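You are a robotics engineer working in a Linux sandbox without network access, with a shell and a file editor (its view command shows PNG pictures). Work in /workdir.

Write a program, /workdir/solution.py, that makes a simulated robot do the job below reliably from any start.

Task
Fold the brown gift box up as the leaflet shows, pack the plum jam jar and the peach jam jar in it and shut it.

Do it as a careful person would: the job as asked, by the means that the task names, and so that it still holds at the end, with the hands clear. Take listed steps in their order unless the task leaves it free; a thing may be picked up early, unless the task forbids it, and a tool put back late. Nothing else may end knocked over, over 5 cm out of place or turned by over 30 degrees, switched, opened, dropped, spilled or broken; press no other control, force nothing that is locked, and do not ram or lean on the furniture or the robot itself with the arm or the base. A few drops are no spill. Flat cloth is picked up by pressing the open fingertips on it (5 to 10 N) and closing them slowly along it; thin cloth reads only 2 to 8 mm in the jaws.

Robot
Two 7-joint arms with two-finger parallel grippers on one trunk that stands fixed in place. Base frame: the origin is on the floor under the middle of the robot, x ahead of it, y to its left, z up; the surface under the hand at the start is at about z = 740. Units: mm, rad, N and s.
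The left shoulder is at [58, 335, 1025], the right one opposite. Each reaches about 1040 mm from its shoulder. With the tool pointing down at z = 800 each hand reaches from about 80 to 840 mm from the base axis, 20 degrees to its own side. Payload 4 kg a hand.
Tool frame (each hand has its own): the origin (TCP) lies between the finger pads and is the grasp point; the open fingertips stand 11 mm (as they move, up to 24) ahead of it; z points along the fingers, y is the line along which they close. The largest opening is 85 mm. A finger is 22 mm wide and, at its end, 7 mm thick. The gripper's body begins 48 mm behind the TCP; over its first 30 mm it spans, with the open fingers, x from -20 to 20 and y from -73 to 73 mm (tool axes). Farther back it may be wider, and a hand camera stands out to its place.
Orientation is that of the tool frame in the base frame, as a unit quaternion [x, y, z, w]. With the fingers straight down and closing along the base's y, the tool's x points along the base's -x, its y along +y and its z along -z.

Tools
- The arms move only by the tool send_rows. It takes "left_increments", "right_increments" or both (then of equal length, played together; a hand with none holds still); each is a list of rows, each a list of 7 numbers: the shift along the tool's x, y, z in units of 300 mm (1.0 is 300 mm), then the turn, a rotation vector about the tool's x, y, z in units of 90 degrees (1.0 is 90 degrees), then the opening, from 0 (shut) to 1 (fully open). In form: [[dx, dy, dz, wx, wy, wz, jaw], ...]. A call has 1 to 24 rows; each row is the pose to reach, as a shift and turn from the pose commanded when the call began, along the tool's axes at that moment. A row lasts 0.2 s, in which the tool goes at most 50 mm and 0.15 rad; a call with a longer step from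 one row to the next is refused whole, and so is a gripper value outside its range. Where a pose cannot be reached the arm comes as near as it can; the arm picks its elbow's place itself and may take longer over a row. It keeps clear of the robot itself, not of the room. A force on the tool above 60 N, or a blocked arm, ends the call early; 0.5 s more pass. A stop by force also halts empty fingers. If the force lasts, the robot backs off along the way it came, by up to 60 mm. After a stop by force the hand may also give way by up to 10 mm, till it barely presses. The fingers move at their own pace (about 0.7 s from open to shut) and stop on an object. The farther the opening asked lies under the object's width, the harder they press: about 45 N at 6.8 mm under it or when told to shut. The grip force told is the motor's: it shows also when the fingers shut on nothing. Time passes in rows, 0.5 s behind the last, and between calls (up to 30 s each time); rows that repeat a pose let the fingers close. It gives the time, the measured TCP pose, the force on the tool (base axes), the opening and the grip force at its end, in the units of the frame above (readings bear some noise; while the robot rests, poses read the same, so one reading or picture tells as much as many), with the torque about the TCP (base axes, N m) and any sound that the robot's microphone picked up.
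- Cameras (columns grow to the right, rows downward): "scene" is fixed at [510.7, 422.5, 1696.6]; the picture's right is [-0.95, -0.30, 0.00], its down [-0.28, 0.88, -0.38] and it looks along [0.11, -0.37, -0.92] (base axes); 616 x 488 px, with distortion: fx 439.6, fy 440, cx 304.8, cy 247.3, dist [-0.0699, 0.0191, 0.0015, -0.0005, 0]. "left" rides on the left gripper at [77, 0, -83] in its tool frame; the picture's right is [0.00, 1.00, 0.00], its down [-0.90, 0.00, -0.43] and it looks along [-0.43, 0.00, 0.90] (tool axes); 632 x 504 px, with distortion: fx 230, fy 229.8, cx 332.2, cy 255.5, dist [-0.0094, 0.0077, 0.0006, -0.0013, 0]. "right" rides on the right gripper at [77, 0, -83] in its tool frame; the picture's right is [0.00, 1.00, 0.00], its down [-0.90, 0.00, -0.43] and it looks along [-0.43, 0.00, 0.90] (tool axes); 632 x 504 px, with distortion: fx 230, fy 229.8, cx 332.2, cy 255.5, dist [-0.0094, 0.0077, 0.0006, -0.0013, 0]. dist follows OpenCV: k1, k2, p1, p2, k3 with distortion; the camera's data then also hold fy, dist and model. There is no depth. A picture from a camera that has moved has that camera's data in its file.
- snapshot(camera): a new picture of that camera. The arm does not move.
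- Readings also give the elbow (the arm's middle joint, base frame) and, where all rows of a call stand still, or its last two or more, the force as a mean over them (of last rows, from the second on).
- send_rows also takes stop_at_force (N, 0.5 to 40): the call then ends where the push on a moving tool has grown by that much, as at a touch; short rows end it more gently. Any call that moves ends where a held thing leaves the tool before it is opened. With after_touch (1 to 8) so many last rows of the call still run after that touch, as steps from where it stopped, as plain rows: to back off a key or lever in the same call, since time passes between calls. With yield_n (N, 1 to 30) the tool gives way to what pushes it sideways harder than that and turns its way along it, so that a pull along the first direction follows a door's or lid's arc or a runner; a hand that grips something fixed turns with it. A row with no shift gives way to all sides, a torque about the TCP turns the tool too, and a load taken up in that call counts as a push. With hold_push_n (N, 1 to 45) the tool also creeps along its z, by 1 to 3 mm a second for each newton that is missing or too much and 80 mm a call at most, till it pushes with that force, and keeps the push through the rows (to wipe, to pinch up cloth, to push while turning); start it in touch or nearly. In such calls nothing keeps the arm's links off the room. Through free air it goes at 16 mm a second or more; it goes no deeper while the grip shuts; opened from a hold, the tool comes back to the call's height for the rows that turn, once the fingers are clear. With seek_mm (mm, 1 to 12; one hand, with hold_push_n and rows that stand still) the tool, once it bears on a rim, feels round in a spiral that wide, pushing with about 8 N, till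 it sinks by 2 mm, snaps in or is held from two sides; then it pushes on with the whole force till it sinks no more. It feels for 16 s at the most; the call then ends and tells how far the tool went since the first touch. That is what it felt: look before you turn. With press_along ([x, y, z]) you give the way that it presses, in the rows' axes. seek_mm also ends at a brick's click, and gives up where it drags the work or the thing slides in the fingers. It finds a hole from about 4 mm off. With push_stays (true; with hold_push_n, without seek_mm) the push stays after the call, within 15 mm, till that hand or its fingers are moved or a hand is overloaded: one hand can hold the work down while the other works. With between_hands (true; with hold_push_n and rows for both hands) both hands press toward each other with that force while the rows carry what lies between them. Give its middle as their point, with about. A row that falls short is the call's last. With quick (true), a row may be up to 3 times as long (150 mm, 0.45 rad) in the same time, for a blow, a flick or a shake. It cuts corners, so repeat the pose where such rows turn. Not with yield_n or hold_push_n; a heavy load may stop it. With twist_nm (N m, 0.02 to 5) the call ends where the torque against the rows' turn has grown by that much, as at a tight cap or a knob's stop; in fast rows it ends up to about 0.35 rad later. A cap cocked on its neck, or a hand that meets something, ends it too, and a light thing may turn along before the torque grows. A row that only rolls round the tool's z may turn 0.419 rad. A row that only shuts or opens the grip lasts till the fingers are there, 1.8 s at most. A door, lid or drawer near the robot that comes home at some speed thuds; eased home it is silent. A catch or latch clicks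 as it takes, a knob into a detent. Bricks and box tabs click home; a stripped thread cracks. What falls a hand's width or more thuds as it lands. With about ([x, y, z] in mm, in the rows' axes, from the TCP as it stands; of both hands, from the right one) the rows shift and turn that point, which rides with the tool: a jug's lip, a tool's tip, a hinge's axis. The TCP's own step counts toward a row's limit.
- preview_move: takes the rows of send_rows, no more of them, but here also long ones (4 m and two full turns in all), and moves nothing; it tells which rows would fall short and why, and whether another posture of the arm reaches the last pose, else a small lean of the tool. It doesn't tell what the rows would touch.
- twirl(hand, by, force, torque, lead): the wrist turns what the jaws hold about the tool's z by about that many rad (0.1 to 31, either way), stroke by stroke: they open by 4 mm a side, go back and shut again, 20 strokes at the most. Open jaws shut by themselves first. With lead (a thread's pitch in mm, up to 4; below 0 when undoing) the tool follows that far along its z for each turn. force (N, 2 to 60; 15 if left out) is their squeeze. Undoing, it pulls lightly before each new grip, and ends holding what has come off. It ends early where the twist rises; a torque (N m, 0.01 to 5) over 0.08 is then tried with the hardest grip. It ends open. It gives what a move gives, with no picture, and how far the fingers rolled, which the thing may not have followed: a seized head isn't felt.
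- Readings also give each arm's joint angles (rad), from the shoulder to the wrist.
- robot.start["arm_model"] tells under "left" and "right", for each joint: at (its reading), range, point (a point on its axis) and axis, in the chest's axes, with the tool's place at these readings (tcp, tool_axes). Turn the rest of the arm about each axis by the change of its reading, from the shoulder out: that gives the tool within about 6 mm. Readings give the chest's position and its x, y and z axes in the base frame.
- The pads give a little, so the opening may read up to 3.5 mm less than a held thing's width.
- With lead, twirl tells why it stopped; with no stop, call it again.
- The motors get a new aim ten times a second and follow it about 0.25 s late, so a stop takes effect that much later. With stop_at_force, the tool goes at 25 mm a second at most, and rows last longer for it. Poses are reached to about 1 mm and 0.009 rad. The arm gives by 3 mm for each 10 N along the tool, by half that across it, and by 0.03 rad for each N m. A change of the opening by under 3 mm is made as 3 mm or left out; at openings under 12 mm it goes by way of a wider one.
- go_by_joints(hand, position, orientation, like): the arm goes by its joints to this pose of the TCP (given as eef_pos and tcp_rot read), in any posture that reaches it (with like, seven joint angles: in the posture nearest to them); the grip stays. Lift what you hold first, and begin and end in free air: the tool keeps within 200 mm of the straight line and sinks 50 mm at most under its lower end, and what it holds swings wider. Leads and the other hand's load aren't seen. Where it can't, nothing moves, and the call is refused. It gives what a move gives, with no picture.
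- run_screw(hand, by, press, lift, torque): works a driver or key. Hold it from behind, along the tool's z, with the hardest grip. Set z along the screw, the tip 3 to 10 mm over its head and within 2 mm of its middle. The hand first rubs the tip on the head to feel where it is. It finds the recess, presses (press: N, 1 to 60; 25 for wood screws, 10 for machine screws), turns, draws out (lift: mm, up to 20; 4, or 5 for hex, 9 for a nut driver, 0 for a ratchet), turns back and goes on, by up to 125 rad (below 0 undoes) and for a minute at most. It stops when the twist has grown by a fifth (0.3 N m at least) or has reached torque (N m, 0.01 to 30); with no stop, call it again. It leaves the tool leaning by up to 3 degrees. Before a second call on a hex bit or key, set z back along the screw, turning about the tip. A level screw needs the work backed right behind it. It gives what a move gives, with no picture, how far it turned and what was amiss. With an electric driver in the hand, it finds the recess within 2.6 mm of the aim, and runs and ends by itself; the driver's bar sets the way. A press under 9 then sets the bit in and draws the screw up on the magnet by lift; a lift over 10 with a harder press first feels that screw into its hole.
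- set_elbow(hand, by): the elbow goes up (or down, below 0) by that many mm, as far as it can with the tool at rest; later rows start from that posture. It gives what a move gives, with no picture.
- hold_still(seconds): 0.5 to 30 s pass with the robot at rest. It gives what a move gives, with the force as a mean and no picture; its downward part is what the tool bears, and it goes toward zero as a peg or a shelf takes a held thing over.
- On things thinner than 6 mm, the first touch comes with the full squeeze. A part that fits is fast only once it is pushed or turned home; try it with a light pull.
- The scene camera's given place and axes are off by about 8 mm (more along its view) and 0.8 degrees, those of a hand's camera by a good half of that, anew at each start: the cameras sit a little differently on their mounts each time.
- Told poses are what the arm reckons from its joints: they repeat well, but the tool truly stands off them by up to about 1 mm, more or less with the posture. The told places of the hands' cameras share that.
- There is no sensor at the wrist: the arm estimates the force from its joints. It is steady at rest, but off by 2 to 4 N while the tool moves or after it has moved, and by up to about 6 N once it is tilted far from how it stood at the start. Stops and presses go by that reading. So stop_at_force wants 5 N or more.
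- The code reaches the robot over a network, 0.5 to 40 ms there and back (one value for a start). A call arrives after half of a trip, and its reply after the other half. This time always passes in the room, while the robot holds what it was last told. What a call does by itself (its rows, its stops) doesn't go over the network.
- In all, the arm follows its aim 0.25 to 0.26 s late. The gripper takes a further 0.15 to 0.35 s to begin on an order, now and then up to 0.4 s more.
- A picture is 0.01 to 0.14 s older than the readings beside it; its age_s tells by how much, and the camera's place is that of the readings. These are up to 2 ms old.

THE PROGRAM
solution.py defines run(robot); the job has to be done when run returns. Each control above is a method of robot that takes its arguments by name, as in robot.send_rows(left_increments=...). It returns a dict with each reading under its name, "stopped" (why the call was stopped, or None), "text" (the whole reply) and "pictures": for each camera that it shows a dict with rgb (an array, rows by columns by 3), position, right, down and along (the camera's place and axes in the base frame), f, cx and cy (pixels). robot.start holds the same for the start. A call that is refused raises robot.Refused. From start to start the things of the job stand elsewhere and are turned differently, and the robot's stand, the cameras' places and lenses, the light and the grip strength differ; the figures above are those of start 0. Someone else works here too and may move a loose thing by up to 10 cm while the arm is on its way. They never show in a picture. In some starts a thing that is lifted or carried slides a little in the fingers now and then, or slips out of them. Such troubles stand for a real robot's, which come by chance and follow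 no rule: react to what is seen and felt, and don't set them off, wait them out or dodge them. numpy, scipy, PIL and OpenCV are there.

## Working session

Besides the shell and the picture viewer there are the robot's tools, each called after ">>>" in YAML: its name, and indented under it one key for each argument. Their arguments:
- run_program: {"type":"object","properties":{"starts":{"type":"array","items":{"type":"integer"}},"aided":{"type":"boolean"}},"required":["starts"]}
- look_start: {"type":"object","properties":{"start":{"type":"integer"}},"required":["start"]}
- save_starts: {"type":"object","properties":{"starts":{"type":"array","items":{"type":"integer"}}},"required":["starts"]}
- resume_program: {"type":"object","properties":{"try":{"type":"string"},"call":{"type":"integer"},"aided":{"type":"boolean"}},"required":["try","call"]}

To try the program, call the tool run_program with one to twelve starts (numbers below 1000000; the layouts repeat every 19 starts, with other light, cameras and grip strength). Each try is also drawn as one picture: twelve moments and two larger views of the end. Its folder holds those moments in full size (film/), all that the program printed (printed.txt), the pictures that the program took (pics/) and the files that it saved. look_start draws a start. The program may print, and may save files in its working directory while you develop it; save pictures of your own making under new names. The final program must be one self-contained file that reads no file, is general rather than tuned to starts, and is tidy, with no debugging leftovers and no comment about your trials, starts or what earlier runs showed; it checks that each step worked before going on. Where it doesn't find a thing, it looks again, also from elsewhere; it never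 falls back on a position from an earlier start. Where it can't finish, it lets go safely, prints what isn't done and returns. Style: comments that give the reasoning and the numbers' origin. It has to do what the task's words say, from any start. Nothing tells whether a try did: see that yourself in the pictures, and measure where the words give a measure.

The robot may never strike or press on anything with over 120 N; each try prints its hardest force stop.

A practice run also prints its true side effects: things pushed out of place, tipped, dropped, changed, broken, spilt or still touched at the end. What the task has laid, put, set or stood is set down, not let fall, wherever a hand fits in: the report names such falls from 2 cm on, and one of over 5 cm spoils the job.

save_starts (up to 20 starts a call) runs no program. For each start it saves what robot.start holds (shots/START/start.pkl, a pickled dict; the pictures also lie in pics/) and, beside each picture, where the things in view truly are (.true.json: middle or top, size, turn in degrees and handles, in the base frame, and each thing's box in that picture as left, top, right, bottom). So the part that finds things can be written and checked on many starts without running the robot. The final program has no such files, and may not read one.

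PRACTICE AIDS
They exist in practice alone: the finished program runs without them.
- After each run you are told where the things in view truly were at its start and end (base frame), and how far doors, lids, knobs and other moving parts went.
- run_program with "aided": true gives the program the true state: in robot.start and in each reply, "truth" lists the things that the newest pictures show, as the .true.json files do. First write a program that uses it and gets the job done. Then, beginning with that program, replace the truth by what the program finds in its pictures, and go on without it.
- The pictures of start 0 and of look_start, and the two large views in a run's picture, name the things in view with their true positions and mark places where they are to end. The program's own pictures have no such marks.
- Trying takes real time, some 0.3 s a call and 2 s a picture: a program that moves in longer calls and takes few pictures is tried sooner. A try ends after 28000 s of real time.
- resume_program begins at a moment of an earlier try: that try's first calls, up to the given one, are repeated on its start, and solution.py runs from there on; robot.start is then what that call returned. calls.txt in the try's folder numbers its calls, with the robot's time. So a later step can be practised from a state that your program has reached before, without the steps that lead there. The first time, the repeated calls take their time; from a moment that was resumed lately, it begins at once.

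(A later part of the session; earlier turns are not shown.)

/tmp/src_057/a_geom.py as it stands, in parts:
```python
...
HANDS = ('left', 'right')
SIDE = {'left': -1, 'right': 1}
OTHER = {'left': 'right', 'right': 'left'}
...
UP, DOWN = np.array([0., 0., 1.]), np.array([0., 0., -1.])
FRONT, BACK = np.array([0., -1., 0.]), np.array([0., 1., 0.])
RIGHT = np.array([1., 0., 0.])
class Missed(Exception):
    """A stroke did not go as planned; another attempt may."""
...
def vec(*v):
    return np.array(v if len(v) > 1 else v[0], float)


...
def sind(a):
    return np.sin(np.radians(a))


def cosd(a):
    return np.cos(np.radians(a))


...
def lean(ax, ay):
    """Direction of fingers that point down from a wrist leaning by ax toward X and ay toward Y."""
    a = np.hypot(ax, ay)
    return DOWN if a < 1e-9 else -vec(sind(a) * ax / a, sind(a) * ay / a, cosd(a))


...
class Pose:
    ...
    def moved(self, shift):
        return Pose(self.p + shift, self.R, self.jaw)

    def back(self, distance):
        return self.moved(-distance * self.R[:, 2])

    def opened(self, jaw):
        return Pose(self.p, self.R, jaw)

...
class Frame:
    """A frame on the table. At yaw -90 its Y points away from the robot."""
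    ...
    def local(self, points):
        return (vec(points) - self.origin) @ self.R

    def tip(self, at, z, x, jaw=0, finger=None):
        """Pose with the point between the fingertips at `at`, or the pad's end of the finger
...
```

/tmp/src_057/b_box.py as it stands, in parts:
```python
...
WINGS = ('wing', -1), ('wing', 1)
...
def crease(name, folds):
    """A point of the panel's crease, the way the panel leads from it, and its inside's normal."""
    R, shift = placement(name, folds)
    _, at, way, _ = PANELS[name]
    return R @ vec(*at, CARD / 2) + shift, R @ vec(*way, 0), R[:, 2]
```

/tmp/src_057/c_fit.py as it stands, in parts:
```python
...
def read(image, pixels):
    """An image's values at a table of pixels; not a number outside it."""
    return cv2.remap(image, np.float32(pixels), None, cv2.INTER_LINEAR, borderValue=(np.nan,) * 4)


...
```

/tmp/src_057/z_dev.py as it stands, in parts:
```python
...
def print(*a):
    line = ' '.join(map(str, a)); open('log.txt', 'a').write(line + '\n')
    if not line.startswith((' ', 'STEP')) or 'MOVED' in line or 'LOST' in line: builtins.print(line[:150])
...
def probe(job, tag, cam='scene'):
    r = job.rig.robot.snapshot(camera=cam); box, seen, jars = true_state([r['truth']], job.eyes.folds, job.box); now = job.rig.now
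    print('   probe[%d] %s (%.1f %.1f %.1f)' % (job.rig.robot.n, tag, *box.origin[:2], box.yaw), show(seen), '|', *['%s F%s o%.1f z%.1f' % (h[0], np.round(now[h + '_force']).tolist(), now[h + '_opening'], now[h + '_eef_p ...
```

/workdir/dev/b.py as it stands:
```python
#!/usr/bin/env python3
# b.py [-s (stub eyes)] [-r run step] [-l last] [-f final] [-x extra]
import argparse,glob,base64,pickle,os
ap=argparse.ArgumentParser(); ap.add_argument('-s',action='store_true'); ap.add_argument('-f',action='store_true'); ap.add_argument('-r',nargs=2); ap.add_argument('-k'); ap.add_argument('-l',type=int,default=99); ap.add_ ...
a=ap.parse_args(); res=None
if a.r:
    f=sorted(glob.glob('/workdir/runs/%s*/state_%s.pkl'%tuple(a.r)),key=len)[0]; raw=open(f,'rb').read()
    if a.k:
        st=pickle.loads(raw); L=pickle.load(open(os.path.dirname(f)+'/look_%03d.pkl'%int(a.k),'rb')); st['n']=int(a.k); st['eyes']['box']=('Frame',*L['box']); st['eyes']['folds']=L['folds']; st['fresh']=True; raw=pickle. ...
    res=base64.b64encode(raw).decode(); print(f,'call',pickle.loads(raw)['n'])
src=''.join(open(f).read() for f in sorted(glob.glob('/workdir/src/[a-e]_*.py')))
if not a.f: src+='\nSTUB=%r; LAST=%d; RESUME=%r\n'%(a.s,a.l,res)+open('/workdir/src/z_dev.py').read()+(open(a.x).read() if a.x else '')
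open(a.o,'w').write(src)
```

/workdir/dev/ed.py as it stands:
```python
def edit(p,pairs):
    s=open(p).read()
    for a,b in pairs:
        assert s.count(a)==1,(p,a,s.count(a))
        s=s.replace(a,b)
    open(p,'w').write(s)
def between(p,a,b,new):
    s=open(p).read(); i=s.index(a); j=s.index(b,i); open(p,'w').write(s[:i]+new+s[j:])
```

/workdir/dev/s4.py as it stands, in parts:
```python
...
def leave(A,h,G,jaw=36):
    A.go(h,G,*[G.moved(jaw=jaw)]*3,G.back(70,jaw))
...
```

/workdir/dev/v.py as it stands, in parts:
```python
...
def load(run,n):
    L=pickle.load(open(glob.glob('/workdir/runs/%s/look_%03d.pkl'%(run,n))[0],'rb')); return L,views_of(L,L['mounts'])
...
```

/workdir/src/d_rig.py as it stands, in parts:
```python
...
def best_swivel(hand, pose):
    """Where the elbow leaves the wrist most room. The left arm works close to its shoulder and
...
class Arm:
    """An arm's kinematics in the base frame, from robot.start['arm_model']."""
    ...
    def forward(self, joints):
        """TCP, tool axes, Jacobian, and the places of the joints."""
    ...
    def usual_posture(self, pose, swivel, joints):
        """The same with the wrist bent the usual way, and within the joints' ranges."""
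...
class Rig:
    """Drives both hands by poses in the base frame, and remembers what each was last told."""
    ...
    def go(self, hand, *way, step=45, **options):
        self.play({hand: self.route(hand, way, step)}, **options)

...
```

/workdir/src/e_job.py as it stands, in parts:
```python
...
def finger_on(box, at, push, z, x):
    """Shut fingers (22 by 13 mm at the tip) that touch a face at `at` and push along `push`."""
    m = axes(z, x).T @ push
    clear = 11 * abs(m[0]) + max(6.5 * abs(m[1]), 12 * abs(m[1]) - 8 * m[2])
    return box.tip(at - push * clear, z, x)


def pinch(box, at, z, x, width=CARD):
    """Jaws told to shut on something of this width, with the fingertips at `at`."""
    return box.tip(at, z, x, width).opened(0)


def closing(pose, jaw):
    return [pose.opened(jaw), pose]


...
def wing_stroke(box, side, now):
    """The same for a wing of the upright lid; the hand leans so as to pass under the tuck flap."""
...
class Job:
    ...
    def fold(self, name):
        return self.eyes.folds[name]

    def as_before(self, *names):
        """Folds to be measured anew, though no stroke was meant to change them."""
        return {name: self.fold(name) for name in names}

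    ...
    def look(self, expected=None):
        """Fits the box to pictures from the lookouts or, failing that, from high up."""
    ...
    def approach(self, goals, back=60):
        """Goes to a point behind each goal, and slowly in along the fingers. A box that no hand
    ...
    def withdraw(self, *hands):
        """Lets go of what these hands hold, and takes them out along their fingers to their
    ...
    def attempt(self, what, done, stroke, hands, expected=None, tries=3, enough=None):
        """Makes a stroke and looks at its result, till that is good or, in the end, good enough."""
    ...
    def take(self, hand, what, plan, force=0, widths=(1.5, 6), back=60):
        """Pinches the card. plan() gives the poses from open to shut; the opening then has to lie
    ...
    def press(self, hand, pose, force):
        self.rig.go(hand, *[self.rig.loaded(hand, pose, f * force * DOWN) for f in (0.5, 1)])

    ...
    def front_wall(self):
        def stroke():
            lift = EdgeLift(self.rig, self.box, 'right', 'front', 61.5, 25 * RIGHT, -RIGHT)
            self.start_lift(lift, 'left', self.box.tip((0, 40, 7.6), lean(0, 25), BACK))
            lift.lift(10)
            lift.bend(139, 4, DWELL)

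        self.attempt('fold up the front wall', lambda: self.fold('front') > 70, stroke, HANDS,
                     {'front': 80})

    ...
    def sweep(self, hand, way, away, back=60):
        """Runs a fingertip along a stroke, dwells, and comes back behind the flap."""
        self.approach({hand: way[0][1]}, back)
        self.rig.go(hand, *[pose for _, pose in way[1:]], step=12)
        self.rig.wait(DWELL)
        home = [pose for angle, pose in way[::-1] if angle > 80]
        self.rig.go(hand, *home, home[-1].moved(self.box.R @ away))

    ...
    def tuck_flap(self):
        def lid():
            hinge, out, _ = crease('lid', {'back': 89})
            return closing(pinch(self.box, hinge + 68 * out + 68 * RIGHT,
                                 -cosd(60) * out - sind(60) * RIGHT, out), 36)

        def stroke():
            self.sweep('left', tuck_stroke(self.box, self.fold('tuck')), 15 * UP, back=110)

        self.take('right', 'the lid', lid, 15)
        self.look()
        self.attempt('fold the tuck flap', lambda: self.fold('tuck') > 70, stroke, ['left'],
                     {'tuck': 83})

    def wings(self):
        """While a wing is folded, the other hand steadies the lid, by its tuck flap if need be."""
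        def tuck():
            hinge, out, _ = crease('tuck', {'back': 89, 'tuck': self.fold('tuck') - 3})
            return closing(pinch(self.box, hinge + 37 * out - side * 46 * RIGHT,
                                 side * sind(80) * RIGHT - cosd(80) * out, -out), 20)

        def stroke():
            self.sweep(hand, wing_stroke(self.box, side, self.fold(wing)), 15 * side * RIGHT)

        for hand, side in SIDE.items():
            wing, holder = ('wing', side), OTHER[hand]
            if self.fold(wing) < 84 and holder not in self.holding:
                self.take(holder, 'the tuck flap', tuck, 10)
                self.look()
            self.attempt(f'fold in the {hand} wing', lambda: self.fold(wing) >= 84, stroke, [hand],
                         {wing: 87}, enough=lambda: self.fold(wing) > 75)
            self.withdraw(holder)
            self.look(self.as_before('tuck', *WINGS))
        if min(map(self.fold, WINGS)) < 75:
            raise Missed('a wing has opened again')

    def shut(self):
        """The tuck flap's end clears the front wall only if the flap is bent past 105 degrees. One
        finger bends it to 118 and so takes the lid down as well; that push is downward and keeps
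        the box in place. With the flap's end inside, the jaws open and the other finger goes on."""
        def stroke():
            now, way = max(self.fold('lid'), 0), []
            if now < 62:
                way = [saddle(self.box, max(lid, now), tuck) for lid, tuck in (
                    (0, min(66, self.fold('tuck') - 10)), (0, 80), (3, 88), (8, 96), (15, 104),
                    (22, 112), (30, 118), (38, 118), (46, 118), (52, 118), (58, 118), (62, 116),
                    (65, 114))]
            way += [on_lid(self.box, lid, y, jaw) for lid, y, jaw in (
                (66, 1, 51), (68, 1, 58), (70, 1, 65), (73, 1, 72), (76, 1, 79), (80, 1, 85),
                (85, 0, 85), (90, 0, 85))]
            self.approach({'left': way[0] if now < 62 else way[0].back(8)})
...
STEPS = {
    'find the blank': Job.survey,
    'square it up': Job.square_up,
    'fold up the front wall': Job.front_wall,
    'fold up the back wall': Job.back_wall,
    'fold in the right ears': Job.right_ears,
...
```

```bash
cd /workdir && for d in runs/0[4-6]*; do if [ -f $d/log.txt ]; then awk -v d=$(basename $d) '/^STEP 9/{f=1} /^STEP 10/{if(f&&!g){print d, a; g=1}} f&&/look/{s=$0; sub(/.*sh[0-9]+ /,"",s); if (s ~ /W=/) a=a " | " s}' $d/log.txt; fi; done | cut -c1-190; cat src/d_see.py
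```

```text
056_start56  | lW=91/89 | TUC=85 lW=91/89 rW=-1/-0 | rW=86/86 | TUC=84 lW=91/89 rW=87/86
057_start51  | lW=88/87 | TUC=87 lW=88/87 rW=-1/-0 | rW=85/86 | TUC=86 lW=87/87 rW=83/86
057_start52  | lW=88/88 | TUC=85 lW=90/88 rW=-1/-0 | rW=86/86 | TUC=84 lW=89/88 rW=86/86
057_start53  | lW=86/85 | TUC=83/81 lW=86/85 rW=-1/0 | rW=91/91 | TUC=79/77 lW=86/85 rW=93/91
057_start54  | lW=89/89 | TUC=86 lW=89/89 rW=-1/-0 | rW=88/87 | TUC=85 lW=89/89 rW=89/87
057_start55  | lW=90/88 | TUC=84 lW=90/88 rW=-2/-0 | rW=85/86 | TUC=83 lW=90/88 rW=86/86
057_start57  | lW=88/86 | TUC=85 lW=88/86 rW=-1/-0 | rW=88/89 | TUC=84 lW=88/86 rW=89/89
061_start57  | lW=87/86 | TUC=84 lW=88/86 rW=-1/0 | rW=89/89 | TUC=83 lW=88/86 rW=90/89
066_start100  | lW=87 | TUC=85 lW=87 rW=-2 | rW=88 | TUC=84 lW=87 rW=89
066_start101  | lW=88 | TUC=86 lW=88 rW=-2 | rW=87 | TUC=84 lW=88 rW=87
066_start102  | lW=89 | TUC=85 lW=89 rW=-0 | rW=85 | TUC=85 lW=88 rW=84
066_start103  | lW=84 | lW=87 | TUC=85 lW=85 rW=-2 | rW=87 | TUC=86 lW=85 rW=86
066_start104  | lW=86 | TUC=85 lW=86 rW=-2 | rW=89 | TUC=85 lW=86 rW=89
066_start105  | lW=86 | TUC=86 lW=86 rW=-0 | rW=90 | TUC=85 lW=87 rW=90
066_start106  | lW=88 | TUC=85 lW=87 rW=-0 | rW=90 | TUC=85 lW=87 rW=90
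066_start107  | lW=88 | TUC=86 lW=88 rW=-2 | rW=88 | TUC=86 lW=83 rW=89
067_start107 
# ------------------------------------------------------------------------------------ seeing

def from_above(view, xs, ys, z):
    """A picture's tan and light, compared with wood, as if all that it shows lay at this height."""
    return np.moveaxis(read(view.channels, view.project(grid(xs, ys, z))) - view.wood, 2, 0)


def find_lids(view):
    """The places of the jars' lids in a picture. A lid is gold, or white where it mirrors a lamp;
    either way it stands out from what lies above its upper rim and below its lower one."""
    xs, ys = np.arange(200, 850, 2), np.arange(-600, 500, 2)
    spots = grid(xs, ys, TABLE + JAR_HEIGHT)
    steep = view.eye[2] - spots[..., 2] > cosd(45) * np.linalg.norm(view.eye - spots, axis=2)
    rims = [from_above(view, xs, ys, TABLE + JAR_HEIGHT - depth) for depth in (0, 12)]
    # Gold has a tan of 0.7 in any light, upright card 0.3. Only lids seen steeply turn white.
    upper, lower = [(light + 2 * np.maximum(tan - 0.3, 0)) * (steep | (tan > -0.05) | (light < 0))
                    for tan, light in rims]
    around, score = np.minimum(upper, lower), 0
    for angle in range(0, 360, 15):
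        way = vec(cosd(angle), sind(angle)) / 2
        inner, outer = [np.roll(image, np.rint(way * (LID_RADIUS + offset)).astype(int), (0, 1))
                        for image, offset in ((upper, -3.5), (around, 3.5))]
        score += np.nan_to_num(np.tanh((inner - outer) / 0.15)) * (inner > 0.1) / 24
    lids = []
    while score.max() > 0.75:
        peak = spots.reshape(-1, 3)[score.argmax()]
        near = np.linalg.norm(spots - peak, axis=2) < 1.6 * LID_RADIUS
        lids.append(np.average(spots[near], 0, np.maximum(score[near] - 0.9 * score.max(), 0)))
        score[near] = 0
    return lids


def find_room(views):
    """The x of the table's front edge, and that of the nearest thing behind the workplace (the
    leaflet). A spot is free if any of the pictures shows wood or card there."""
    xs, ys = np.arange(150, 1000, 4), np.arange(-200, 450, 4)
    tan, light = np.stack([from_above(view, xs, ys, TABLE) for view in views], 1)
    bright = light > -0.5
    free = (bright & (tan > -0.13)).any(0)
    edge = max(xs[(free.mean(1) < 0.8) & (xs < 480)], default=xs[0]) + 2
    blocked = (bright.any(0) & ~free)[:, np.abs(ys - WORK_Y) < 110].sum(1) > 4
    return edge, min(xs[blocked & (xs > edge + 200)], default=xs[-1])


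class Eyes:
    """What the hands' cameras have shown of the box: its place and its folds. The scene camera
    is left out, as its told place is too far off for this work."""

    def __init__(self, robot):
        self.robot, self.mounts = robot, {h: np.zeros(6) for h in HANDS}
        self.box = Frame(520, 100, -70)
        self.folds = {name: 0.0 for name in PANELS if name != 'base'}
        self.locked, self.views = set(), []

    def shoot(self, hands):
        self.views = [View(self.robot.snapshot(camera=h)['pictures'][h], self.mounts[h])
                      for h in hands]
        return self.views

    def find_blank(self, views):
        """Searches the table for the flat blank. Tells whether it was found."""
        box = search_place(views, Frame(520, 100), self.folds, 256, range(-180, 180, 4), 8)
        self.box = refine(views, box, self.folds, {}, (14, 8, 4))[0]
        return share_seen(views, self.box, self.folds) > 0.5

    def calibrate(self, views):
        """Fits the blank's place together with how the cameras sit on their mounts."""
        mounts = list(self.mounts.values())
        self.box = refine(views, self.box, self.folds, {}, (14, 8, 4, 3, 3), mounts)[0]
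        return min(share_seen([view], self.box, self.folds) for view in views) > 0.6

    def lock(self, angles):
        """These folds can no longer move."""
        self.folds.update(angles)
        self.locked |= set(angles)

    def fit(self, expected, reach, swing):
        """The best fit to the last pictures within this reach (mm) and swing (degrees)."""
        views, folds = self.views, self.folds
        box = search_place(views, self.box, folds, reach, range(-swing, swing + 1, 2), 5, expected)
        box = refine(views, box, {**folds, **expected}, {}, (5, 3))[0]
        if expected:
            folds = search_folds(views, box, folds, expected)
        leeway = {name: 5 if name in expected else 3 if abs(angle) > 8 else 1
                  for name, angle in folds.items() if name not in self.locked}
        return refine(views, box, folds, leeway, (4, 3, 3))

    def look(self, hands, expected, held):
        """Takes pictures and fits the box to them. `expected` holds the folds that have been
        worked on, at the angles they should have now. Tells whether the box was found."""
        views, fits = self.shoot(hands), []
        loose = {name: angle for name, angle in self.folds.items() if name not in self.locked}
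        expected = {name: angle for name, angle in expected.items() if name in loose}
        # A good fit bears out 0.85 of the edges or more. Short of that, the box may have been
        # moved, or some other fold disturbed.
        searches = [(expected, 25, 12), (expected, 130, 40), ({**loose, **expected}, 25, 12)]
        for search in searches[::2] if held else searches:
            fits.append(self.fit(*search))
            best = max(fits, key=lambda fit: agreement(views, *fit))
            if share_seen(views, *best) > 0.78:
                break
        found = held or share_seen(views, *best) > 0.65
        if found:
            self.box, self.folds = best
        return found

    def moved(self, hands):
        """Whether new pictures show the box away from where it was last seen."""
        views = self.shoot(hands)
        box = search_place(views, self.box, self.folds, 20, (-6, -3, 0, 3, 6), 4)
        box = refine(views, box, self.folds, {}, (6, 4))[0]
        return (share_seen(views, box, self.folds) < 0.6 or abs(box.yaw - self.box.yaw) > 4
                or np.linalg.norm(box.origin - self.box.origin) > 7)

    def lids(self):
        """The jars in the last pictures, each once."""
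        lids = []
        for lid in (lid for view in self.views for lid in find_lids(view)):
            if all(np.linalg.norm(lid - other) > 30 for other in lids):
                lids.append(lid)
        return lids
```

```bash
cd /workdir && cat > /tmp/x.py <<'EOF'
def wings_probe(self):
    side, hand, holder = 1, 'right', 'left'
    def tuck():
        hinge, out, _ = crease('tuck', {'back': 89, 'tuck': self.fold('tuck') - 3})
        return closing(pinch(self.box, hinge + 37 * out - side * 46 * RIGHT,
                             side * sind(80) * RIGHT - cosd(80) * out, -out), 20)
    self.take(holder, 'the tuck flap', tuck, 10)
    probe(self, 'taken', 'right')
    self.look()
    self.sweep(hand, wing_stroke(self.box, side, self.fold(('wing', 1))), 15 * side * RIGHT)
    self.withdraw(hand); self.look({('wing', 1): 87})
    probe(self, 'swept', 'right')
    pose, jaw = self.holding.pop(holder)
    self.rig.go(holder, pose, *[pose.opened(jaw)] * 3)
    probe(self, 'opened', 'right')
    for d in (15, 30, 45, 70):
        self.rig.go(holder, pose.opened(jaw).back(d))
        probe(self, 'back %d' % d, 'right')
    self.withdraw(holder)
    self.look(self.as_before('tuck', *WINGS))
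STEPS["fold in the lid's wings"] = wings_probe
EOF
python3 dev/b.py -r 066_start107 c223 -l 10 -x /tmp/x.py
```

```text
/workdir/runs/066_start107/state_c223.pkl call 223
```

>>> resume_program:
  try: "066_start107"
  call: 223
  aided: true

```text
start 107: the program ran to its end; ended at 608 s after 30 calls; force stops 0; side effects: none; picture: runs/068_start107/film.png
truly, at the start (base frame, mm): brown gift box middle [551.0, -33.0, 741.0], turned -54.0 degrees; plum jam jar middle [529.0, -266.0, 763.0], turned -124.0 degrees; brown gift box inside top [555.0, -31.0, 743.0], turned -54.0 degrees; peach jam jar middle [621.0, -261.0, 763.0], turned -94.0 degrees; brown gift box left back ear middle [554.0, 108.0, 741.0], turned to 0.0 degrees (shut 90.0, open 0.0); brown gift box left outer wall middle [479.0, 68.0, 741.0], turned to -0.0 degrees (shut 90.0, open 0.0); brown gift box left wall top middle [458.0, 97.0, 741.0], turned to 0.0 degrees (shut 90.0, open 0.0); brown gift box left inner wall middle [439.0, 125.0, 741.0], turned to 0.0 degrees (shut 90.0, open 0.0); brown gift box back wall middle [621.0, 16.0, 741.0], turned to -0.0 degrees (shut 90.0, open 0.0); brown gift box left lid wing middle [628.0, 151.0, 741.0], turned to 0.0 degrees (shut 90.0, open 0.0); brown gift box left front ear middle [417.0, 10.0, 741.0], turned to -0.0 degrees (shut 90.0, open 0.0); brown gift box lid middle [689.0, 65.0, 741.0], turned to -0.0 degrees (shut 90.0, open 0.0); brown gift box right front ear middle [549.0, -175.0, 741.0], turned to -0.0 degrees (shut 90.0, open 0.0); brown gift box front wall middle [482.0, -83.0, 741.0], turned to 0.0 degrees (shut 90.0, open 0.0); brown gift box tuck flap middle [755.0, 112.0, 741.0], turned to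 -0.0 degrees (shut 90.0, open 0.0); brown gift box right back ear middle [686.0, -77.0, 741.0], turned to 0.0 degrees (shut 90.0, open 0.0)
truly, at the end (base frame, mm): brown gift box middle [523.0, 231.0, 741.0], turned -90.0 degrees; plum jam jar middle [533.0, 265.0, 766.0], turned -94.0 degrees; brown gift box inside top [527.0, 231.0, 743.0], turned -90.0 degrees; peach jam jar middle [521.0, 199.0, 766.0], turned -48.0 degrees; brown gift box left lid wing middle [555.0, 317.0, 857.0], turned to 80.1 degrees (shut 90.0, open 0.0); brown gift box right lid wing middle [555.0, 148.0, 857.0], turned to 89.1 degrees (shut 90.0, open 0.0); brown gift box right wall top middle [523.0, 141.0, 805.0], turned to 80.2 degrees (shut 90.0, open 0.0); brown gift box left wall top middle [523.0, 321.0, 805.0], turned to 81.7 degrees (shut 90.0, open 0.0); brown gift box right outer wall middle [523.0, 137.0, 773.0], turned to 89.6 degrees (shut 90.0, open 0.0); brown gift box left outer wall middle [523.0, 324.0, 773.0], turned to 89.6 degrees (shut 90.0, open 0.0); brown gift box right front ear middle [493.0, 141.0, 772.0], turned to 89.5 degrees (shut 90.0, open 0.0); brown gift box right inner wall middle [523.0, 144.0, 775.0], turned to 99.0 degrees (shut 90.0, open 0.0); brown gift box left front ear middle [492.0, 321.0, 772.0], turned to 89.5 degrees (shut 90.0, open 0.0); brown gift box left inner wall middle [523.0, 317.0, 775.0], turned to 97.6 degrees (shut 90.0, open 0.0); brown gift box right back ear middle [554.0, 141.0, 772.0], turned to 89.5 degrees (shut 90.0, open 0.0); brown gift box left back ear middle [553.0, 321.0, 772.0], turned to 89.5 degrees (shut 90.0, open 0.0)
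truly, parts that move: brown gift box left back ear turns from 90 (shut) to 0 (open) degrees: 0 at the start, -35.8 to 150.4 on the way, 89.5 at the end; brown gift box left outer wall turns from 90 (shut) to 0 (open) degrees: -0 at the start, -0 to 90.4 on the way, 89.6 at the end; brown gift box left wall top turns from 90 (shut) to 0 (open) degrees: 0 at the start, -0.2 to 99.1 on the way, 81.7 at the end; brown gift box left inner wall turns from 90 (shut) to 0 (open) degrees: 0 at the start, 0 to 109.3 on the way, 97.6 at the end; brown gift box back wall turns from 90 (shut) to 0 (open) degrees: -0 at the start, -0 to 148.5 on the way, 89.6 at the end; brown gift box left lid wing turns from 90 (shut) to 0 (open) degrees: 0 at the start, 0 to 148.4 on the way, 80.1 at the end; brown gift box left front ear turns from 90 (shut) to 0 (open) degrees: -0 at the start, -3.4 to 146.6 on the way, 89.5 at the end; brown gift box lid turns from 90 (shut) to 0 (open) degrees: -0 at the start, -1.5 to 0.3 on the way, -0.2 at the end
The jars are packed and the box is shut.
END 608.0 clicks 0 [253]
```

```bash
cd /workdir && cat > dev/pl.sh <<'EOF'
#!/bin/bash
cat /workdir/runs/$1*/log.txt | sed -e 's/[lr][FB]E=[0-9/]* //g; s/[lr][OTI]=[0-9/]* //g' | cut -c1-170
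EOF
bash dev/pl.sh 068
```

```text
STEP 9 wings_probe [223] t=562
   probe[231] taken (523.7 230.4 -89.5) lW=86 TUC=85 BAC=89 FRO=89 | l F[-1.0, -2.0, 7.0] o3.3 z173.5 r F[1.0, -1.0, 1.0] o85.1 z162.1
  look[232] (524 232 -90) err(-1.4 0.6 -0.3) sh95
  look[239] (524 232 -90) err(-1.5 0.9 -0.2) sh91 rW=88/89
   probe[240] swept (523.0 230.7 -89.9) lW=86 TUC=86 rW=89 BAC=90 FRO=90 | l F[-1.0, -3.0, 8.0] o3.5 z173.1 r F[2.0, -1.0, 1.0] o85.1 z161.7
   probe[242] opened (523.2 230.7 -89.8) lW=87 TUC=84 rW=89 BAC=90 FRO=90 | l F[-2.0, -4.0, 1.0] o19.6 z175.0 r F[2.0, -1.0, 1.0] o85.1 z161.7
   probe[244] back 15 (523.2 230.7 -89.9) lW=80 TUC=84 rW=89 BAC=90 FRO=90 | l F[0.0, -5.0, -2.0] o20.0 z174.1 r F[2.0, -1.0, 1.0] o85.1 z161.6
   probe[246] back 30 (523.1 230.7 -89.9) lW=80 TUC=84 rW=89 BAC=90 FRO=90 | l F[-0.0, -5.0, -1.0] o20.0 z175.2 r F[2.0, -1.0, 1.0] o85.1 z161.6
   probe[248] back 45 (523.1 230.7 -89.9) lW=80 TUC=84 rW=89 BAC=90 FRO=90 | l F[-1.0, -5.0, -2.0] o20.0 z175.3 r F[2.0, -1.0, 1.0] o85.1 z161.6
   probe[250] back 70 (523.1 230.7 -89.9) lW=80 rW=89 TUC=84 BAC=90 FRO=90 | l F[0.0, -5.0, -3.0] o20.0 z176.4 r F[2.0, -1.0, 1.0] o85.1 z161.6
  look[253] (524 232 -90) err(-1.0 0.9 -0.1) sh95 TUC=86/84 lW=82/80 rW=89/89
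The jars are packed and the box is shut.
END 608.0 clicks 0 [253]
```

```bash
cd /workdir && python3 dev/b.py -f -o /tmp/sol.py && cat > /tmp/k.py <<'EOF'
import pickle,sys
exec(open('/tmp/sol.py').read())
np.set_printoptions(suppress=True,precision=2,linewidth=200)
st=pickle.load(open('runs/066_start107/state_c242.pkl','rb'))['start']
T=pickle.load(open('runs/066_start107/trace.pkl','rb'))
r=[x for x in T if x[0]==244][0][3]
arm=Arm(st,'right'); q0=vec(r['right_joint angles']); print(q0, arm.low, arm.high)
for x in (495,525,560):
  box=Frame(x,228)
  for a in (50,65,75,85):
    for ay in (0,):
        p=box.tip((89.5,-20,77),lean(a,ay),UP)
        q=arm.usual_posture(p,best_swivel('right',p),q0)
        print(x,a,q,'swivel',round(best_swivel('right',p)),'wrist',arm.forward(q)[3][5].round(),'elbow',arm.forward(q)[3][3].round())
EOF
python3 /tmp/k.py; cat dev/ed.py
```

```text
[ 0.47  0.7   0.32  1.8  -1.39  1.07  2.33] [-3.05 -2.2  -3.05  0.03 -3.05 -2.04 -3.05] [3.05 2.2  3.05 2.53 3.05 2.04 3.05]
495 50 [ 0.49  0.84  0.02  1.79 -1.57  0.76  2.45] swivel 0 wrist [ 475. -117. 1031.] elbow [ 339. -189. 1306.]
495 65 [ 0.31  0.99 -0.1   1.84 -1.76  0.97  2.83] swivel 6 wrist [ 475. -164.  958.] elbow [ 397. -228. 1256.]
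495 75 [ 0.22  1.13 -0.17  1.82 -1.79  1.11  2.98] swivel 10 wrist [ 475. -184.  903.] elbow [ 431. -252. 1207.]
495 85 [ 0.16  1.27 -0.22  1.77 -1.78  1.26  3.08] swivel 14 wrist [ 475. -194.  846.] elbow [ 457. -270. 1151.]
525 50 [ 0.46  0.87  0.02  1.69 -1.48  0.78  2.36] swivel 0 wrist [ 505. -117. 1031.] elbow [ 351. -192. 1295.]
525 65 [ 0.29  1.02 -0.1   1.74 -1.69  0.96  2.73] swivel 6 wrist [ 505. -164.  958.] elbow [ 404. -233. 1247.]
525 75 [ 0.21  1.14 -0.17  1.73 -1.73  1.1   2.88] swivel 10 wrist [ 505. -184.  903.] elbow [ 435. -257. 1201.]
525 85 [ 0.15  1.28 -0.22  1.67 -1.73  1.24  2.98] swivel 14 wrist [ 505. -194.  846.] elbow [ 459. -275. 1146.]
560 50 [ 0.43  0.92  0.02  1.57 -1.38  0.81  2.26] swivel 0 wrist [ 540. -117. 1031.] elbow [ 366. -196. 1281.]
560 65 [ 0.27  1.05 -0.1   1.62 -1.6   0.96  2.62] swivel 6 wrist [ 540. -164.  958.] elbow [ 412. -238. 1236.]
560 75 [ 0.19  1.17 -0.16  1.6  -1.66  1.09  2.77] swivel 10 wrist [ 540. -184.  903.] elbow [ 440. -262. 1191.]
560 85 [ 0.14  1.3  -0.22  1.55 -1.68  1.23  2.87] swivel 14 wrist [ 540. -194.  846.] elbow [ 462. -280. 1138.]
def edit(p,pairs):
    s=open(p).read()
    for a,b in pairs:
        assert s.count(a)==1,(p,a,s.count(a))
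        s=s.replace(a,b)
    open(p,'w').write(s)
def between(p,a,b,new):
    s=open(p).read(); i=s.index(a); j=s.index(b,i); open(p,'w').write(s[:i]+new+s[j:])
```

```bash
cd /workdir && cat >> /tmp/k.py <<'EOF'
print()
for x in (495,525):
  box=Frame(x,228)
  for a in (80,85):
    for cam in (UP+0.6*FRONT,UP+0.6*BACK,UP+BACK,UP+FRONT):
        p=finger_on(box,vec(89.5,-20,66),DOWN,lean(a,0),cam)
        q=arm.usual_posture(p,best_swivel('right',p),q0)
        print(x,a,cam,q,'swivel',round(best_swivel('right',p)),box.local(p.p))
EOF
python3 /tmp/k.py | tail -16
```

```text
495 80 [ 0.  -0.6  1. ] [ 0.15  1.2  -0.25  1.8  -1.77  1.14  3.59] swivel 15 [113.17 -20.    84.18]
495 80 [0.  0.6 1. ] [ 0.19  1.19 -0.19  1.8  -1.79  1.19  2.48] swivel 12 [113.17 -20.    84.18]
495 80 [0. 1. 1.] [ 0.19  1.19 -0.19  1.81 -1.79  1.19  2.24] swivel 12 [113.17 -20.    84.81]
495 80 [ 0. -1.  1.] [ 0.15  1.2  -0.25  1.8  -1.77  1.14  3.83] swivel 15 [113.17 -20.    84.81]
495 85 [ 0.  -0.6  1. ] [ 0.15  1.26 -0.23  1.77 -1.77  1.24  3.62] swivel 15 [113.44 -20.    82.95]
495 85 [0.  0.6 1. ] [ 0.16  1.26 -0.22  1.77 -1.78  1.26  2.53] swivel 14 [113.44 -20.    82.95]
495 85 [0. 1. 1.] [ 0.16  1.26 -0.22  1.77 -1.78  1.26  2.29] swivel 14 [113.44 -20.    83.6 ]
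495 85 [ 0. -1.  1.] [ 0.15  1.26 -0.23  1.77 -1.77  1.24  3.86] swivel 15 [113.44 -20.    83.6 ]
525 80 [ 0.  -0.6  1. ] [ 0.14  1.21 -0.25  1.7  -1.71  1.13  3.49] swivel 15 [113.17 -20.    84.18]
525 80 [0.  0.6 1. ] [ 0.17  1.2  -0.19  1.71 -1.73  1.17  2.39] swivel 12 [113.17 -20.    84.18]
525 80 [0. 1. 1.] [ 0.17  1.2  -0.19  1.71 -1.73  1.17  2.14] swivel 12 [113.17 -20.    84.81]
525 80 [ 0. -1.  1.] [ 0.14  1.21 -0.25  1.7  -1.71  1.13  3.74] swivel 15 [113.17 -20.    84.81]
525 85 [ 0.  -0.6  1. ] [ 0.14  1.28 -0.24  1.67 -1.72  1.23  3.52] swivel 15 [113.44 -20.    82.95]
525 85 [0.  0.6 1. ] [ 0.15  1.27 -0.22  1.67 -1.73  1.24  2.44] swivel 14 [113.44 -20.    82.95]
525 85 [0. 1. 1.] [ 0.15  1.27 -0.22  1.67 -1.73  1.24  2.19] swivel 14 [113.44 -20.    83.6 ]
525 85 [ 0. -1.  1.] [ 0.14  1.27 -0.24  1.67 -1.72  1.23  3.77] swivel 15 [113.44 -20.    83.6 ]
```

```bash
cd /workdir && cp -r src /tmp/src_066 && cat > /tmp/e.py <<'EOF'
exec(open('dev/ed.py').read())
between('src/e_job.py', "        for hand, side in SIDE.items():\n            wing, holder", "    def shut(self):", '''        for hand in HANDS * 2:
            side, holder = SIDE[hand], OTHER[hand]
            wing = 'wing', side
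            # Under 84 degrees a wing comes down on the side wall instead of inside it.
            if self.fold(wing) >= 84:
                continue
            if holder not in self.holding:
                self.take(holder, 'the tuck flap', tuck, 10)
                # Jaws that open wider would drag the wing under them open as they leave.
                self.holding[holder] = self.holding[holder][0], 12
                self.look()
            self.attempt(f'fold in the {hand} wing', lambda: self.fold(wing) >= 84, stroke, [hand],
                         {wing: 87}, enough=lambda: self.fold(wing) > 75)
            self.withdraw(holder)
            self.look(self.as_before('tuck', *WINGS))
        if min(map(self.fold, WINGS)) < 75:
            raise Missed('a wing has opened again')

''')
edit('src/e_job.py', [
("""finger bends it to 118 and so takes the lid down as well; that push is downward and keeps
        the box in place. With the flap's end inside, the jaws open and the other finger goes on.\"\"\"
        def stroke():
            now, way = max(self.fold('lid'), 0), []
""", """finger bends it to 118 and so takes the lid down as well. With the flap's end inside, the
        jaws open and the other finger goes on.\"\"\"
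        def hold_box():
            \"\"\"Level fingers bear on the side wall's top, outside the wing's way.\"\"\"
            top = finger_on(self.box, vec(89.5, -20, 66), DOWN, lean(85, 0), UP + 0.6 * BACK)
            self.approach({'right': top.moved(4 * UP)})
            self.holding['right'] = top.moved(4 * UP), 0
            self.press('right', top, 20)

        def stroke():
            hold_box()
            now, way = max(self.fold('lid'), 0), []
"""),
("stroke, ['left'],\n                     {'lid': 91, **flaps})", "stroke, HANDS,\n                     {'lid': 91, **flaps})"),
])
EOF
python3 /tmp/e.py && cat > /tmp/x.py <<'EOF'
STEPS["fold in the lid's wings"] = lambda job: None
_go = Rig.go
def go(s, hand, *way, step=45, **o):
    if hand == 'left' and step == 8:
        probe(JOB[0], 'begin')
        for k in range(0, len(way), 4):
            _go(s, hand, *way[k:k + 4], step=step, **o); probe(JOB[0], str(k // 2 + 2))
    else: _go(s, hand, *way, step=step, **o)
Rig.go = go
JOB = []
_init = Job.__init__
def init(s, r): _init(s, r); JOB.append(s)
Job.__init__ = init
EOF
python3 dev/b.py -r 066_start107 c242 -x /tmp/x.py
```

```text
/workdir/runs/066_start107/state_c242.pkl call 242
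```

>>> resume_program:
  try: "066_start107"
  call: 242
  aided: true

```text
start 107: the program ran to its end; ended at 645 s after 34 calls; force stops 0; side effects: none; picture: runs/069_start107/film.png
truly, at the start (base frame, mm): brown gift box middle [551.0, -33.0, 741.0], turned -54.0 degrees; plum jam jar middle [529.0, -266.0, 763.0], turned -124.0 degrees; brown gift box inside top [555.0, -31.0, 743.0], turned -54.0 degrees; peach jam jar middle [621.0, -261.0, 763.0], turned -94.0 degrees; brown gift box left back ear middle [554.0, 108.0, 741.0], turned to 0.0 degrees (shut 90.0, open 0.0); brown gift box left outer wall middle [479.0, 68.0, 741.0], turned to -0.0 degrees (shut 90.0, open 0.0); brown gift box left wall top middle [458.0, 97.0, 741.0], turned to 0.0 degrees (shut 90.0, open 0.0); brown gift box left inner wall middle [439.0, 125.0, 741.0], turned to 0.0 degrees (shut 90.0, open 0.0); brown gift box back wall middle [621.0, 16.0, 741.0], turned to -0.0 degrees (shut 90.0, open 0.0); brown gift box left lid wing middle [628.0, 151.0, 741.0], turned to 0.0 degrees (shut 90.0, open 0.0); brown gift box left front ear middle [417.0, 10.0, 741.0], turned to -0.0 degrees (shut 90.0, open 0.0); brown gift box lid middle [689.0, 65.0, 741.0], turned to -0.0 degrees (shut 90.0, open 0.0); brown gift box right front ear middle [549.0, -175.0, 741.0], turned to -0.0 degrees (shut 90.0, open 0.0); brown gift box front wall middle [482.0, -83.0, 741.0], turned to 0.0 degrees (shut 90.0, open 0.0); brown gift box tuck flap middle [755.0, 112.0, 741.0], turned to -0.0 degrees (shut 90.0, open 0.0); brown gift box right back ear middle [686.0, -77.0, 741.0], turned to 0.0 degrees (shut 90.0, open 0.0)
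truly, at the end (base frame, mm): brown gift box right wall top middle [524.0, 140.0, 805.0], turned to 80.3 degrees (shut 90.0, open 0.0); brown gift box left wall top middle [523.0, 321.0, 805.0], turned to 83.8 degrees (shut 90.0, open 0.0); brown gift box right outer wall middle [524.0, 137.0, 773.0], turned to 89.6 degrees (shut 90.0, open 0.0); brown gift box left outer wall middle [523.0, 324.0, 773.0], turned to 89.6 degrees (shut 90.0, open 0.0); brown gift box right lid wing middle [525.0, 148.0, 779.0], turned to 89.1 degrees (shut 90.0, open 0.0); brown gift box right inner wall middle [524.0, 144.0, 775.0], turned to 99.0 degrees (shut 90.0, open 0.0); brown gift box left lid wing middle [524.0, 313.0, 779.0], turned to 89.1 degrees (shut 90.0, open 0.0); brown gift box left inner wall middle [523.0, 317.0, 774.0], turned to 95.5 degrees (shut 90.0, open 0.0); brown gift box lid middle [524.0, 230.0, 802.0], turned to 91.2 degrees (shut 90.0, open 0.0); brown gift box tuck flap middle [472.0, 230.0, 772.0], turned to 88.4 degrees (shut 90.0, open 0.0); brown gift box front wall middle [469.0, 230.0, 773.0], turned to 89.2 degrees (shut 90.0, open 0.0); brown gift box back wall middle [577.0, 231.0, 773.0], turned to 91.2 degrees (shut 90.0, open 0.0)
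truly, parts that move: brown gift box left back ear turns from 90 (shut) to 0 (open) degrees: 0 at the start, 0 to 89.5 on the way, 89.5 at the end; brown gift box left outer wall turns from 90 (shut) to 0 (open) degrees: -0 at the start, -0 to 89.6 on the way, 89.6 at the end; brown gift box left wall top turns from 90 (shut) to 0 (open) degrees: 0 at the start, 0 to 83.8 on the way, 83.8 at the end; brown gift box left inner wall turns from 90 (shut) to 0 (open) degrees: 0 at the start, 0 to 97.6 on the way, 95.5 at the end; brown gift box back wall turns from 90 (shut) to 0 (open) degrees: -0 at the start, -0 to 91.2 on the way, 91.2 at the end; brown gift box left lid wing turns from 90 (shut) to 0 (open) degrees: 0 at the start, 0 to 89.1 on the way, 89.1 at the end; brown gift box left front ear turns from 90 (shut) to 0 (open) degrees: -0 at the start, -0 to 89.5 on the way, 89.5 at the end; brown gift box lid turns from 90 (shut) to 0 (open) degrees: -0 at the start, -0.4 to 91.3 on the way, 91.2 at the end
The jars are packed and the box is shut.
END 644.6 clicks 0 [276]
```

```bash
cd /workdir && bash dev/pl.sh 069
```

```text
STEP 9 <lambda> [242] t=606
STEP 10 shut [242] t=606
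   probe[250] begin (523.3 230.3 -89.7) TUC=84 rW=89 lW=81 FRO=90 BAC=90 | l F[-0.0, -1.0, 2.0] o44.4 z205.4 r F[0.0, -3.0, 18.0] o0.0 z79.2
   probe[252] 2 (523.3 230.3 -89.7) TUC=89 rW=89 lW=81 FRO=90 BAC=90 | l F[1.0, -0.0, 2.0] o44.4 z192.1 r F[1.0, -3.0, 18.0] o0.0 z79.2
   probe[254] 4 (523.2 230.3 -89.7) TUC=106 LID=7 rW=89 lW=81 FRO=90 BAC=91 | l F[1.0, -1.0, 2.0] o44.9 z172.7 r F[1.0, -3.0, 18.0] o0.0 z79.2
   probe[256] 6 (523.3 230.3 -89.7) TUC=116 LID=19 rW=89 lW=81 FRO=90 BAC=91 | l F[1.0, -1.0, 4.0] o45.5 z151.4 r F[1.0, -3.0, 18.0] o0.0 z79.2
   probe[258] 8 (523.2 230.1 -89.7) TUC=117 LID=39 rW=89 lW=88 FRO=90 BAC=91 | l F[1.0, -1.0, 7.0] o45.5 z131.2 r F[1.0, -3.0, 18.0] o0.0 z79.2
   probe[260] 10 (523.2 230.2 -89.7) TUC=116 rW=89 LID=51 lW=88 FRO=90 BAC=91 | l F[-1.0, -0.0, 7.0] o45.5 z120.6 r F[1.0, -3.0, 18.0] o0.0 z79.2
   probe[262] 12 (523.2 230.2 -89.7) TUC=114 rW=89 LID=58 FRO=90 lW=88 BAC=91 | l F[0.0, -0.0, 6.0] o46.0 z115.5 r F[1.0, -3.0, 18.0] o0.0 z79.2
   probe[264] 14 (523.0 230.1 -89.6) TUC=106 rW=89 LID=62 FRO=89 lW=88 BAC=91 | l F[1.0, -2.0, 5.0] o58.7 z109.6 r F[1.0, -3.0, 18.0] o0.0 z79.2
   probe[266] 16 (523.2 230.1 -89.7) TUC=105 rW=89 LID=67 FRO=89 lW=89 BAC=91 | l F[0.0, -1.0, 6.0] o72.4 z100.1 r F[1.0, -2.0, 18.0] o0.0 z79.2
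   probe[268] 18 (523.2 230.2 -89.7) TUC=100 rW=89 LID=77 FRO=89 lW=89 BAC=91 | l F[-0.0, 0.0, 3.0] o84.7 z87.1 r F[1.0, -3.0, 18.0] o0.0 z79.2
   probe[270] 20 (523.2 230.1 -89.7) TUC=94 LID=85 FRO=89 rW=89 lW=89 BAC=91 | l F[-1.0, -1.0, 6.0] o85.6 z79.3 r F[1.0, -3.0, 18.0] o0.0 z79.2
  look[276] (524 232 -90) err(-1.3 1.0 -0.5) sh90 LID=91/91 TUC=88/88 lW=88/89 rW=88/89
The jars are packed and the box is shut.
END 644.6 clicks 0 [276]
```

```bash
cd /workdir && python3 dev/b.py -r 066_start107 c254 -x /tmp/x.py
```

```text
/workdir/runs/066_start107/state_c254.pkl call 254
```

>>> resume_program:
  try: "066_start107"
  call: 254
  aided: true

```text
start 107: the program ran to its end; ended at 671 s after 33 calls; force stops 0; side effects: none; picture: runs/070_start107/film.png
truly, at the start (base frame, mm): brown gift box middle [551.0, -33.0, 741.0], turned -54.0 degrees; plum jam jar middle [529.0, -266.0, 763.0], turned -124.0 degrees; brown gift box inside top [555.0, -31.0, 743.0], turned -54.0 degrees; peach jam jar middle [621.0, -261.0, 763.0], turned -94.0 degrees; brown gift box left back ear middle [554.0, 108.0, 741.0], turned to 0.0 degrees (shut 90.0, open 0.0); brown gift box left outer wall middle [479.0, 68.0, 741.0], turned to -0.0 degrees (shut 90.0, open 0.0); brown gift box left wall top middle [458.0, 97.0, 741.0], turned to 0.0 degrees (shut 90.0, open 0.0); brown gift box left inner wall middle [439.0, 125.0, 741.0], turned to 0.0 degrees (shut 90.0, open 0.0); brown gift box back wall middle [621.0, 16.0, 741.0], turned to -0.0 degrees (shut 90.0, open 0.0); brown gift box left lid wing middle [628.0, 151.0, 741.0], turned to 0.0 degrees (shut 90.0, open 0.0); brown gift box left front ear middle [417.0, 10.0, 741.0], turned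 to -0.0 degrees (shut 90.0, open 0.0); brown gift box lid middle [689.0, 65.0, 741.0], turned to -0.0 degrees (shut 90.0, open 0.0); brown gift box right front ear middle [549.0, -175.0, 741.0], turned to -0.0 degrees (shut 90.0, open 0.0); brown gift box front wall middle [482.0, -83.0, 741.0], turned to 0.0 degrees (shut 90.0, open 0.0); brown gift box tuck flap middle [755.0, 112.0, 741.0], turned to -0.0 degrees (shut 90.0, open 0.0); brown gift box right back ear middle [686.0, -77.0, 741.0], turned to 0.0 degrees (shut 90.0, open 0.0)
truly, at the end (base frame, mm): brown gift box right wall top middle [516.0, 140.0, 805.0], turned to 80.3 degrees (shut 90.0, open 0.0); brown gift box left wall top middle [515.0, 320.0, 805.0], turned to 83.1 degrees (shut 90.0, open 0.0); brown gift box right outer wall middle [516.0, 137.0, 773.0], turned to 89.6 degrees (shut 90.0, open 0.0); brown gift box left outer wall middle [515.0, 324.0, 773.0], turned to 89.6 degrees (shut 90.0, open 0.0); brown gift box right lid wing middle [517.0, 148.0, 779.0], turned to 89.1 degrees (shut 90.0, open 0.0); brown gift box right inner wall middle [516.0, 144.0, 775.0], turned to 99.0 degrees (shut 90.0, open 0.0); brown gift box left lid wing middle [516.0, 312.0, 779.0], turned to 89.1 degrees (shut 90.0, open 0.0); brown gift box left inner wall middle [515.0, 316.0, 774.0], turned to 96.2 degrees (shut 90.0, open 0.0); brown gift box lid middle [516.0, 230.0, 802.0], turned to 91.2 degrees (shut 90.0, open 0.0); brown gift box tuck flap middle [464.0, 230.0, 772.0], turned to 88.4 degrees (shut 90.0, open 0.0); brown gift box front wall middle [461.0, 230.0, 773.0], turned to 89.2 degrees (shut 90.0, open 0.0); brown gift box back wall middle [569.0, 230.0, 773.0], turned to 91.2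 degrees (shut 90.0, open 0.0)
truly, parts that move: brown gift box left back ear turns from 90 (shut) to 0 (open) degrees: 0 at the start, 0 to 89.5 on the way, 89.5 at the end; brown gift box left outer wall turns from 90 (shut) to 0 (open) degrees: -0 at the start, -0 to 89.6 on the way, 89.6 at the end; brown gift box left wall top turns from 90 (shut) to 0 (open) degrees: 0 at the start, 0 to 83.1 on the way, 83.1 at the end; brown gift box left inner wall turns from 90 (shut) to 0 (open) degrees: 0 at the start, 0 to 97.6 on the way, 96.2 at the end; brown gift box back wall turns from 90 (shut) to 0 (open) degrees: -0 at the start, -0 to 91.2 on the way, 91.2 at the end; brown gift box left lid wing turns from 90 (shut) to 0 (open) degrees: 0 at the start, 0 to 89.1 on the way, 89.1 at the end; brown gift box left front ear turns from 90 (shut) to 0 (open) degrees: -0 at the start, -0 to 89.5 on the way, 89.5 at the end; brown gift box lid turns from 90 (shut) to 0 (open) degrees: -0 at the start, -0.4 to 91.3 on the way, 91.2 at the end
The jars are packed and the box is shut.
END 671.1 clicks 0 [287]
```

```bash
cd /workdir && bash dev/pl.sh 070
```

```text
STEP 10 shut [254] t=636
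   probe[261] begin (515.4 230.0 -90.0) TUC=68 rW=89 LID=50 lW=88 FRO=91 BAC=91 | l F[-0.0, -1.0, 2.0] o44.4 z145.1 r F[2.0, -3.0, 19.0] o0.0 z79.3
   probe[263] 2 (515.3 230.0 -89.9) TUC=87 rW=89 LID=50 lW=88 FRO=91 BAC=90 | l F[-3.0, -2.0, 0.0] o44.9 z135.0 r F[2.0, -3.0, 19.0] o0.0 z79.3
   probe[265] 4 (515.4 230.0 -89.9) TUC=102 rW=89 LID=51 lW=88 FRO=91 BAC=90 | l F[-3.0, -0.0, 3.0] o44.9 z130.2 r F[2.0, -3.0, 19.0] o0.0 z79.3
   probe[267] 6 (515.4 230.0 -89.9) TUC=117 rW=89 LID=53 lW=88 FRO=91 BAC=89 | l F[-4.0, -1.0, 3.0] o45.1 z124.8 r F[2.0, -3.0, 19.0] o0.0 z79.3
   probe[269] 8 (515.4 230.0 -89.9) TUC=117 rW=89 LID=53 lW=88 FRO=91 BAC=89 | l F[-4.0, -1.0, 3.0] o45.1 z124.8 r F[2.0, -3.0, 19.0] o0.0 z79.3
   probe[271] 10 (515.3 230.0 -89.9) TUC=114 LID=57 rW=89 lW=88 FRO=91 BAC=89 | l F[-1.0, -2.0, 2.0] o45.1 z119.1 r F[2.0, -3.0, 19.0] o0.0 z79.3
   probe[273] 12 (515.5 230.0 -90.0) TUC=112 LID=62 rW=89 FRO=91 lW=88 BAC=90 | l F[-1.0, -2.0, 4.0] o46.0 z113.7 r F[2.0, -3.0, 19.0] o0.0 z79.3
   probe[275] 14 (515.6 230.1 -90.0) TUC=106 rW=89 LID=64 FRO=90 lW=88 BAC=91 | l F[2.0, -1.0, 2.0] o58.7 z107.6 r F[2.0, -3.0, 19.0] o0.0 z79.3
   probe[277] 16 (515.8 230.1 -90.0) TUC=105 rW=89 LID=69 FRO=90 lW=89 BAC=91 | l F[1.0, -0.0, 3.0] o72.8 z99.1 r F[2.0, -3.0, 19.0] o0.0 z79.3
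   probe[279] 18 (515.7 230.0 -90.0) TUC=101 rW=89 LID=76 FRO=90 lW=89 BAC=91 | l F[1.0, -2.0, 3.0] o85.1 z87.7 r F[2.0, -3.0, 19.0] o0.0 z79.3
   probe[281] 20 (515.2 230.0 -90.0) TUC=93 LID=87 FRO=89 rW=89 lW=89 BAC=91 | l F[-0.0, -1.0, 6.0] o85.1 z78.1 r F[2.0, -3.0, 19.0] o0.0 z79.3
  look[287] (516 231 -90) err(-1.2 1.1 -0.1) sh91 LID=91/91 TUC=88/88 lW=66/89 rW=88/89
The jars are packed and the box is shut.
END 671.1 clicks 0 [287]
```

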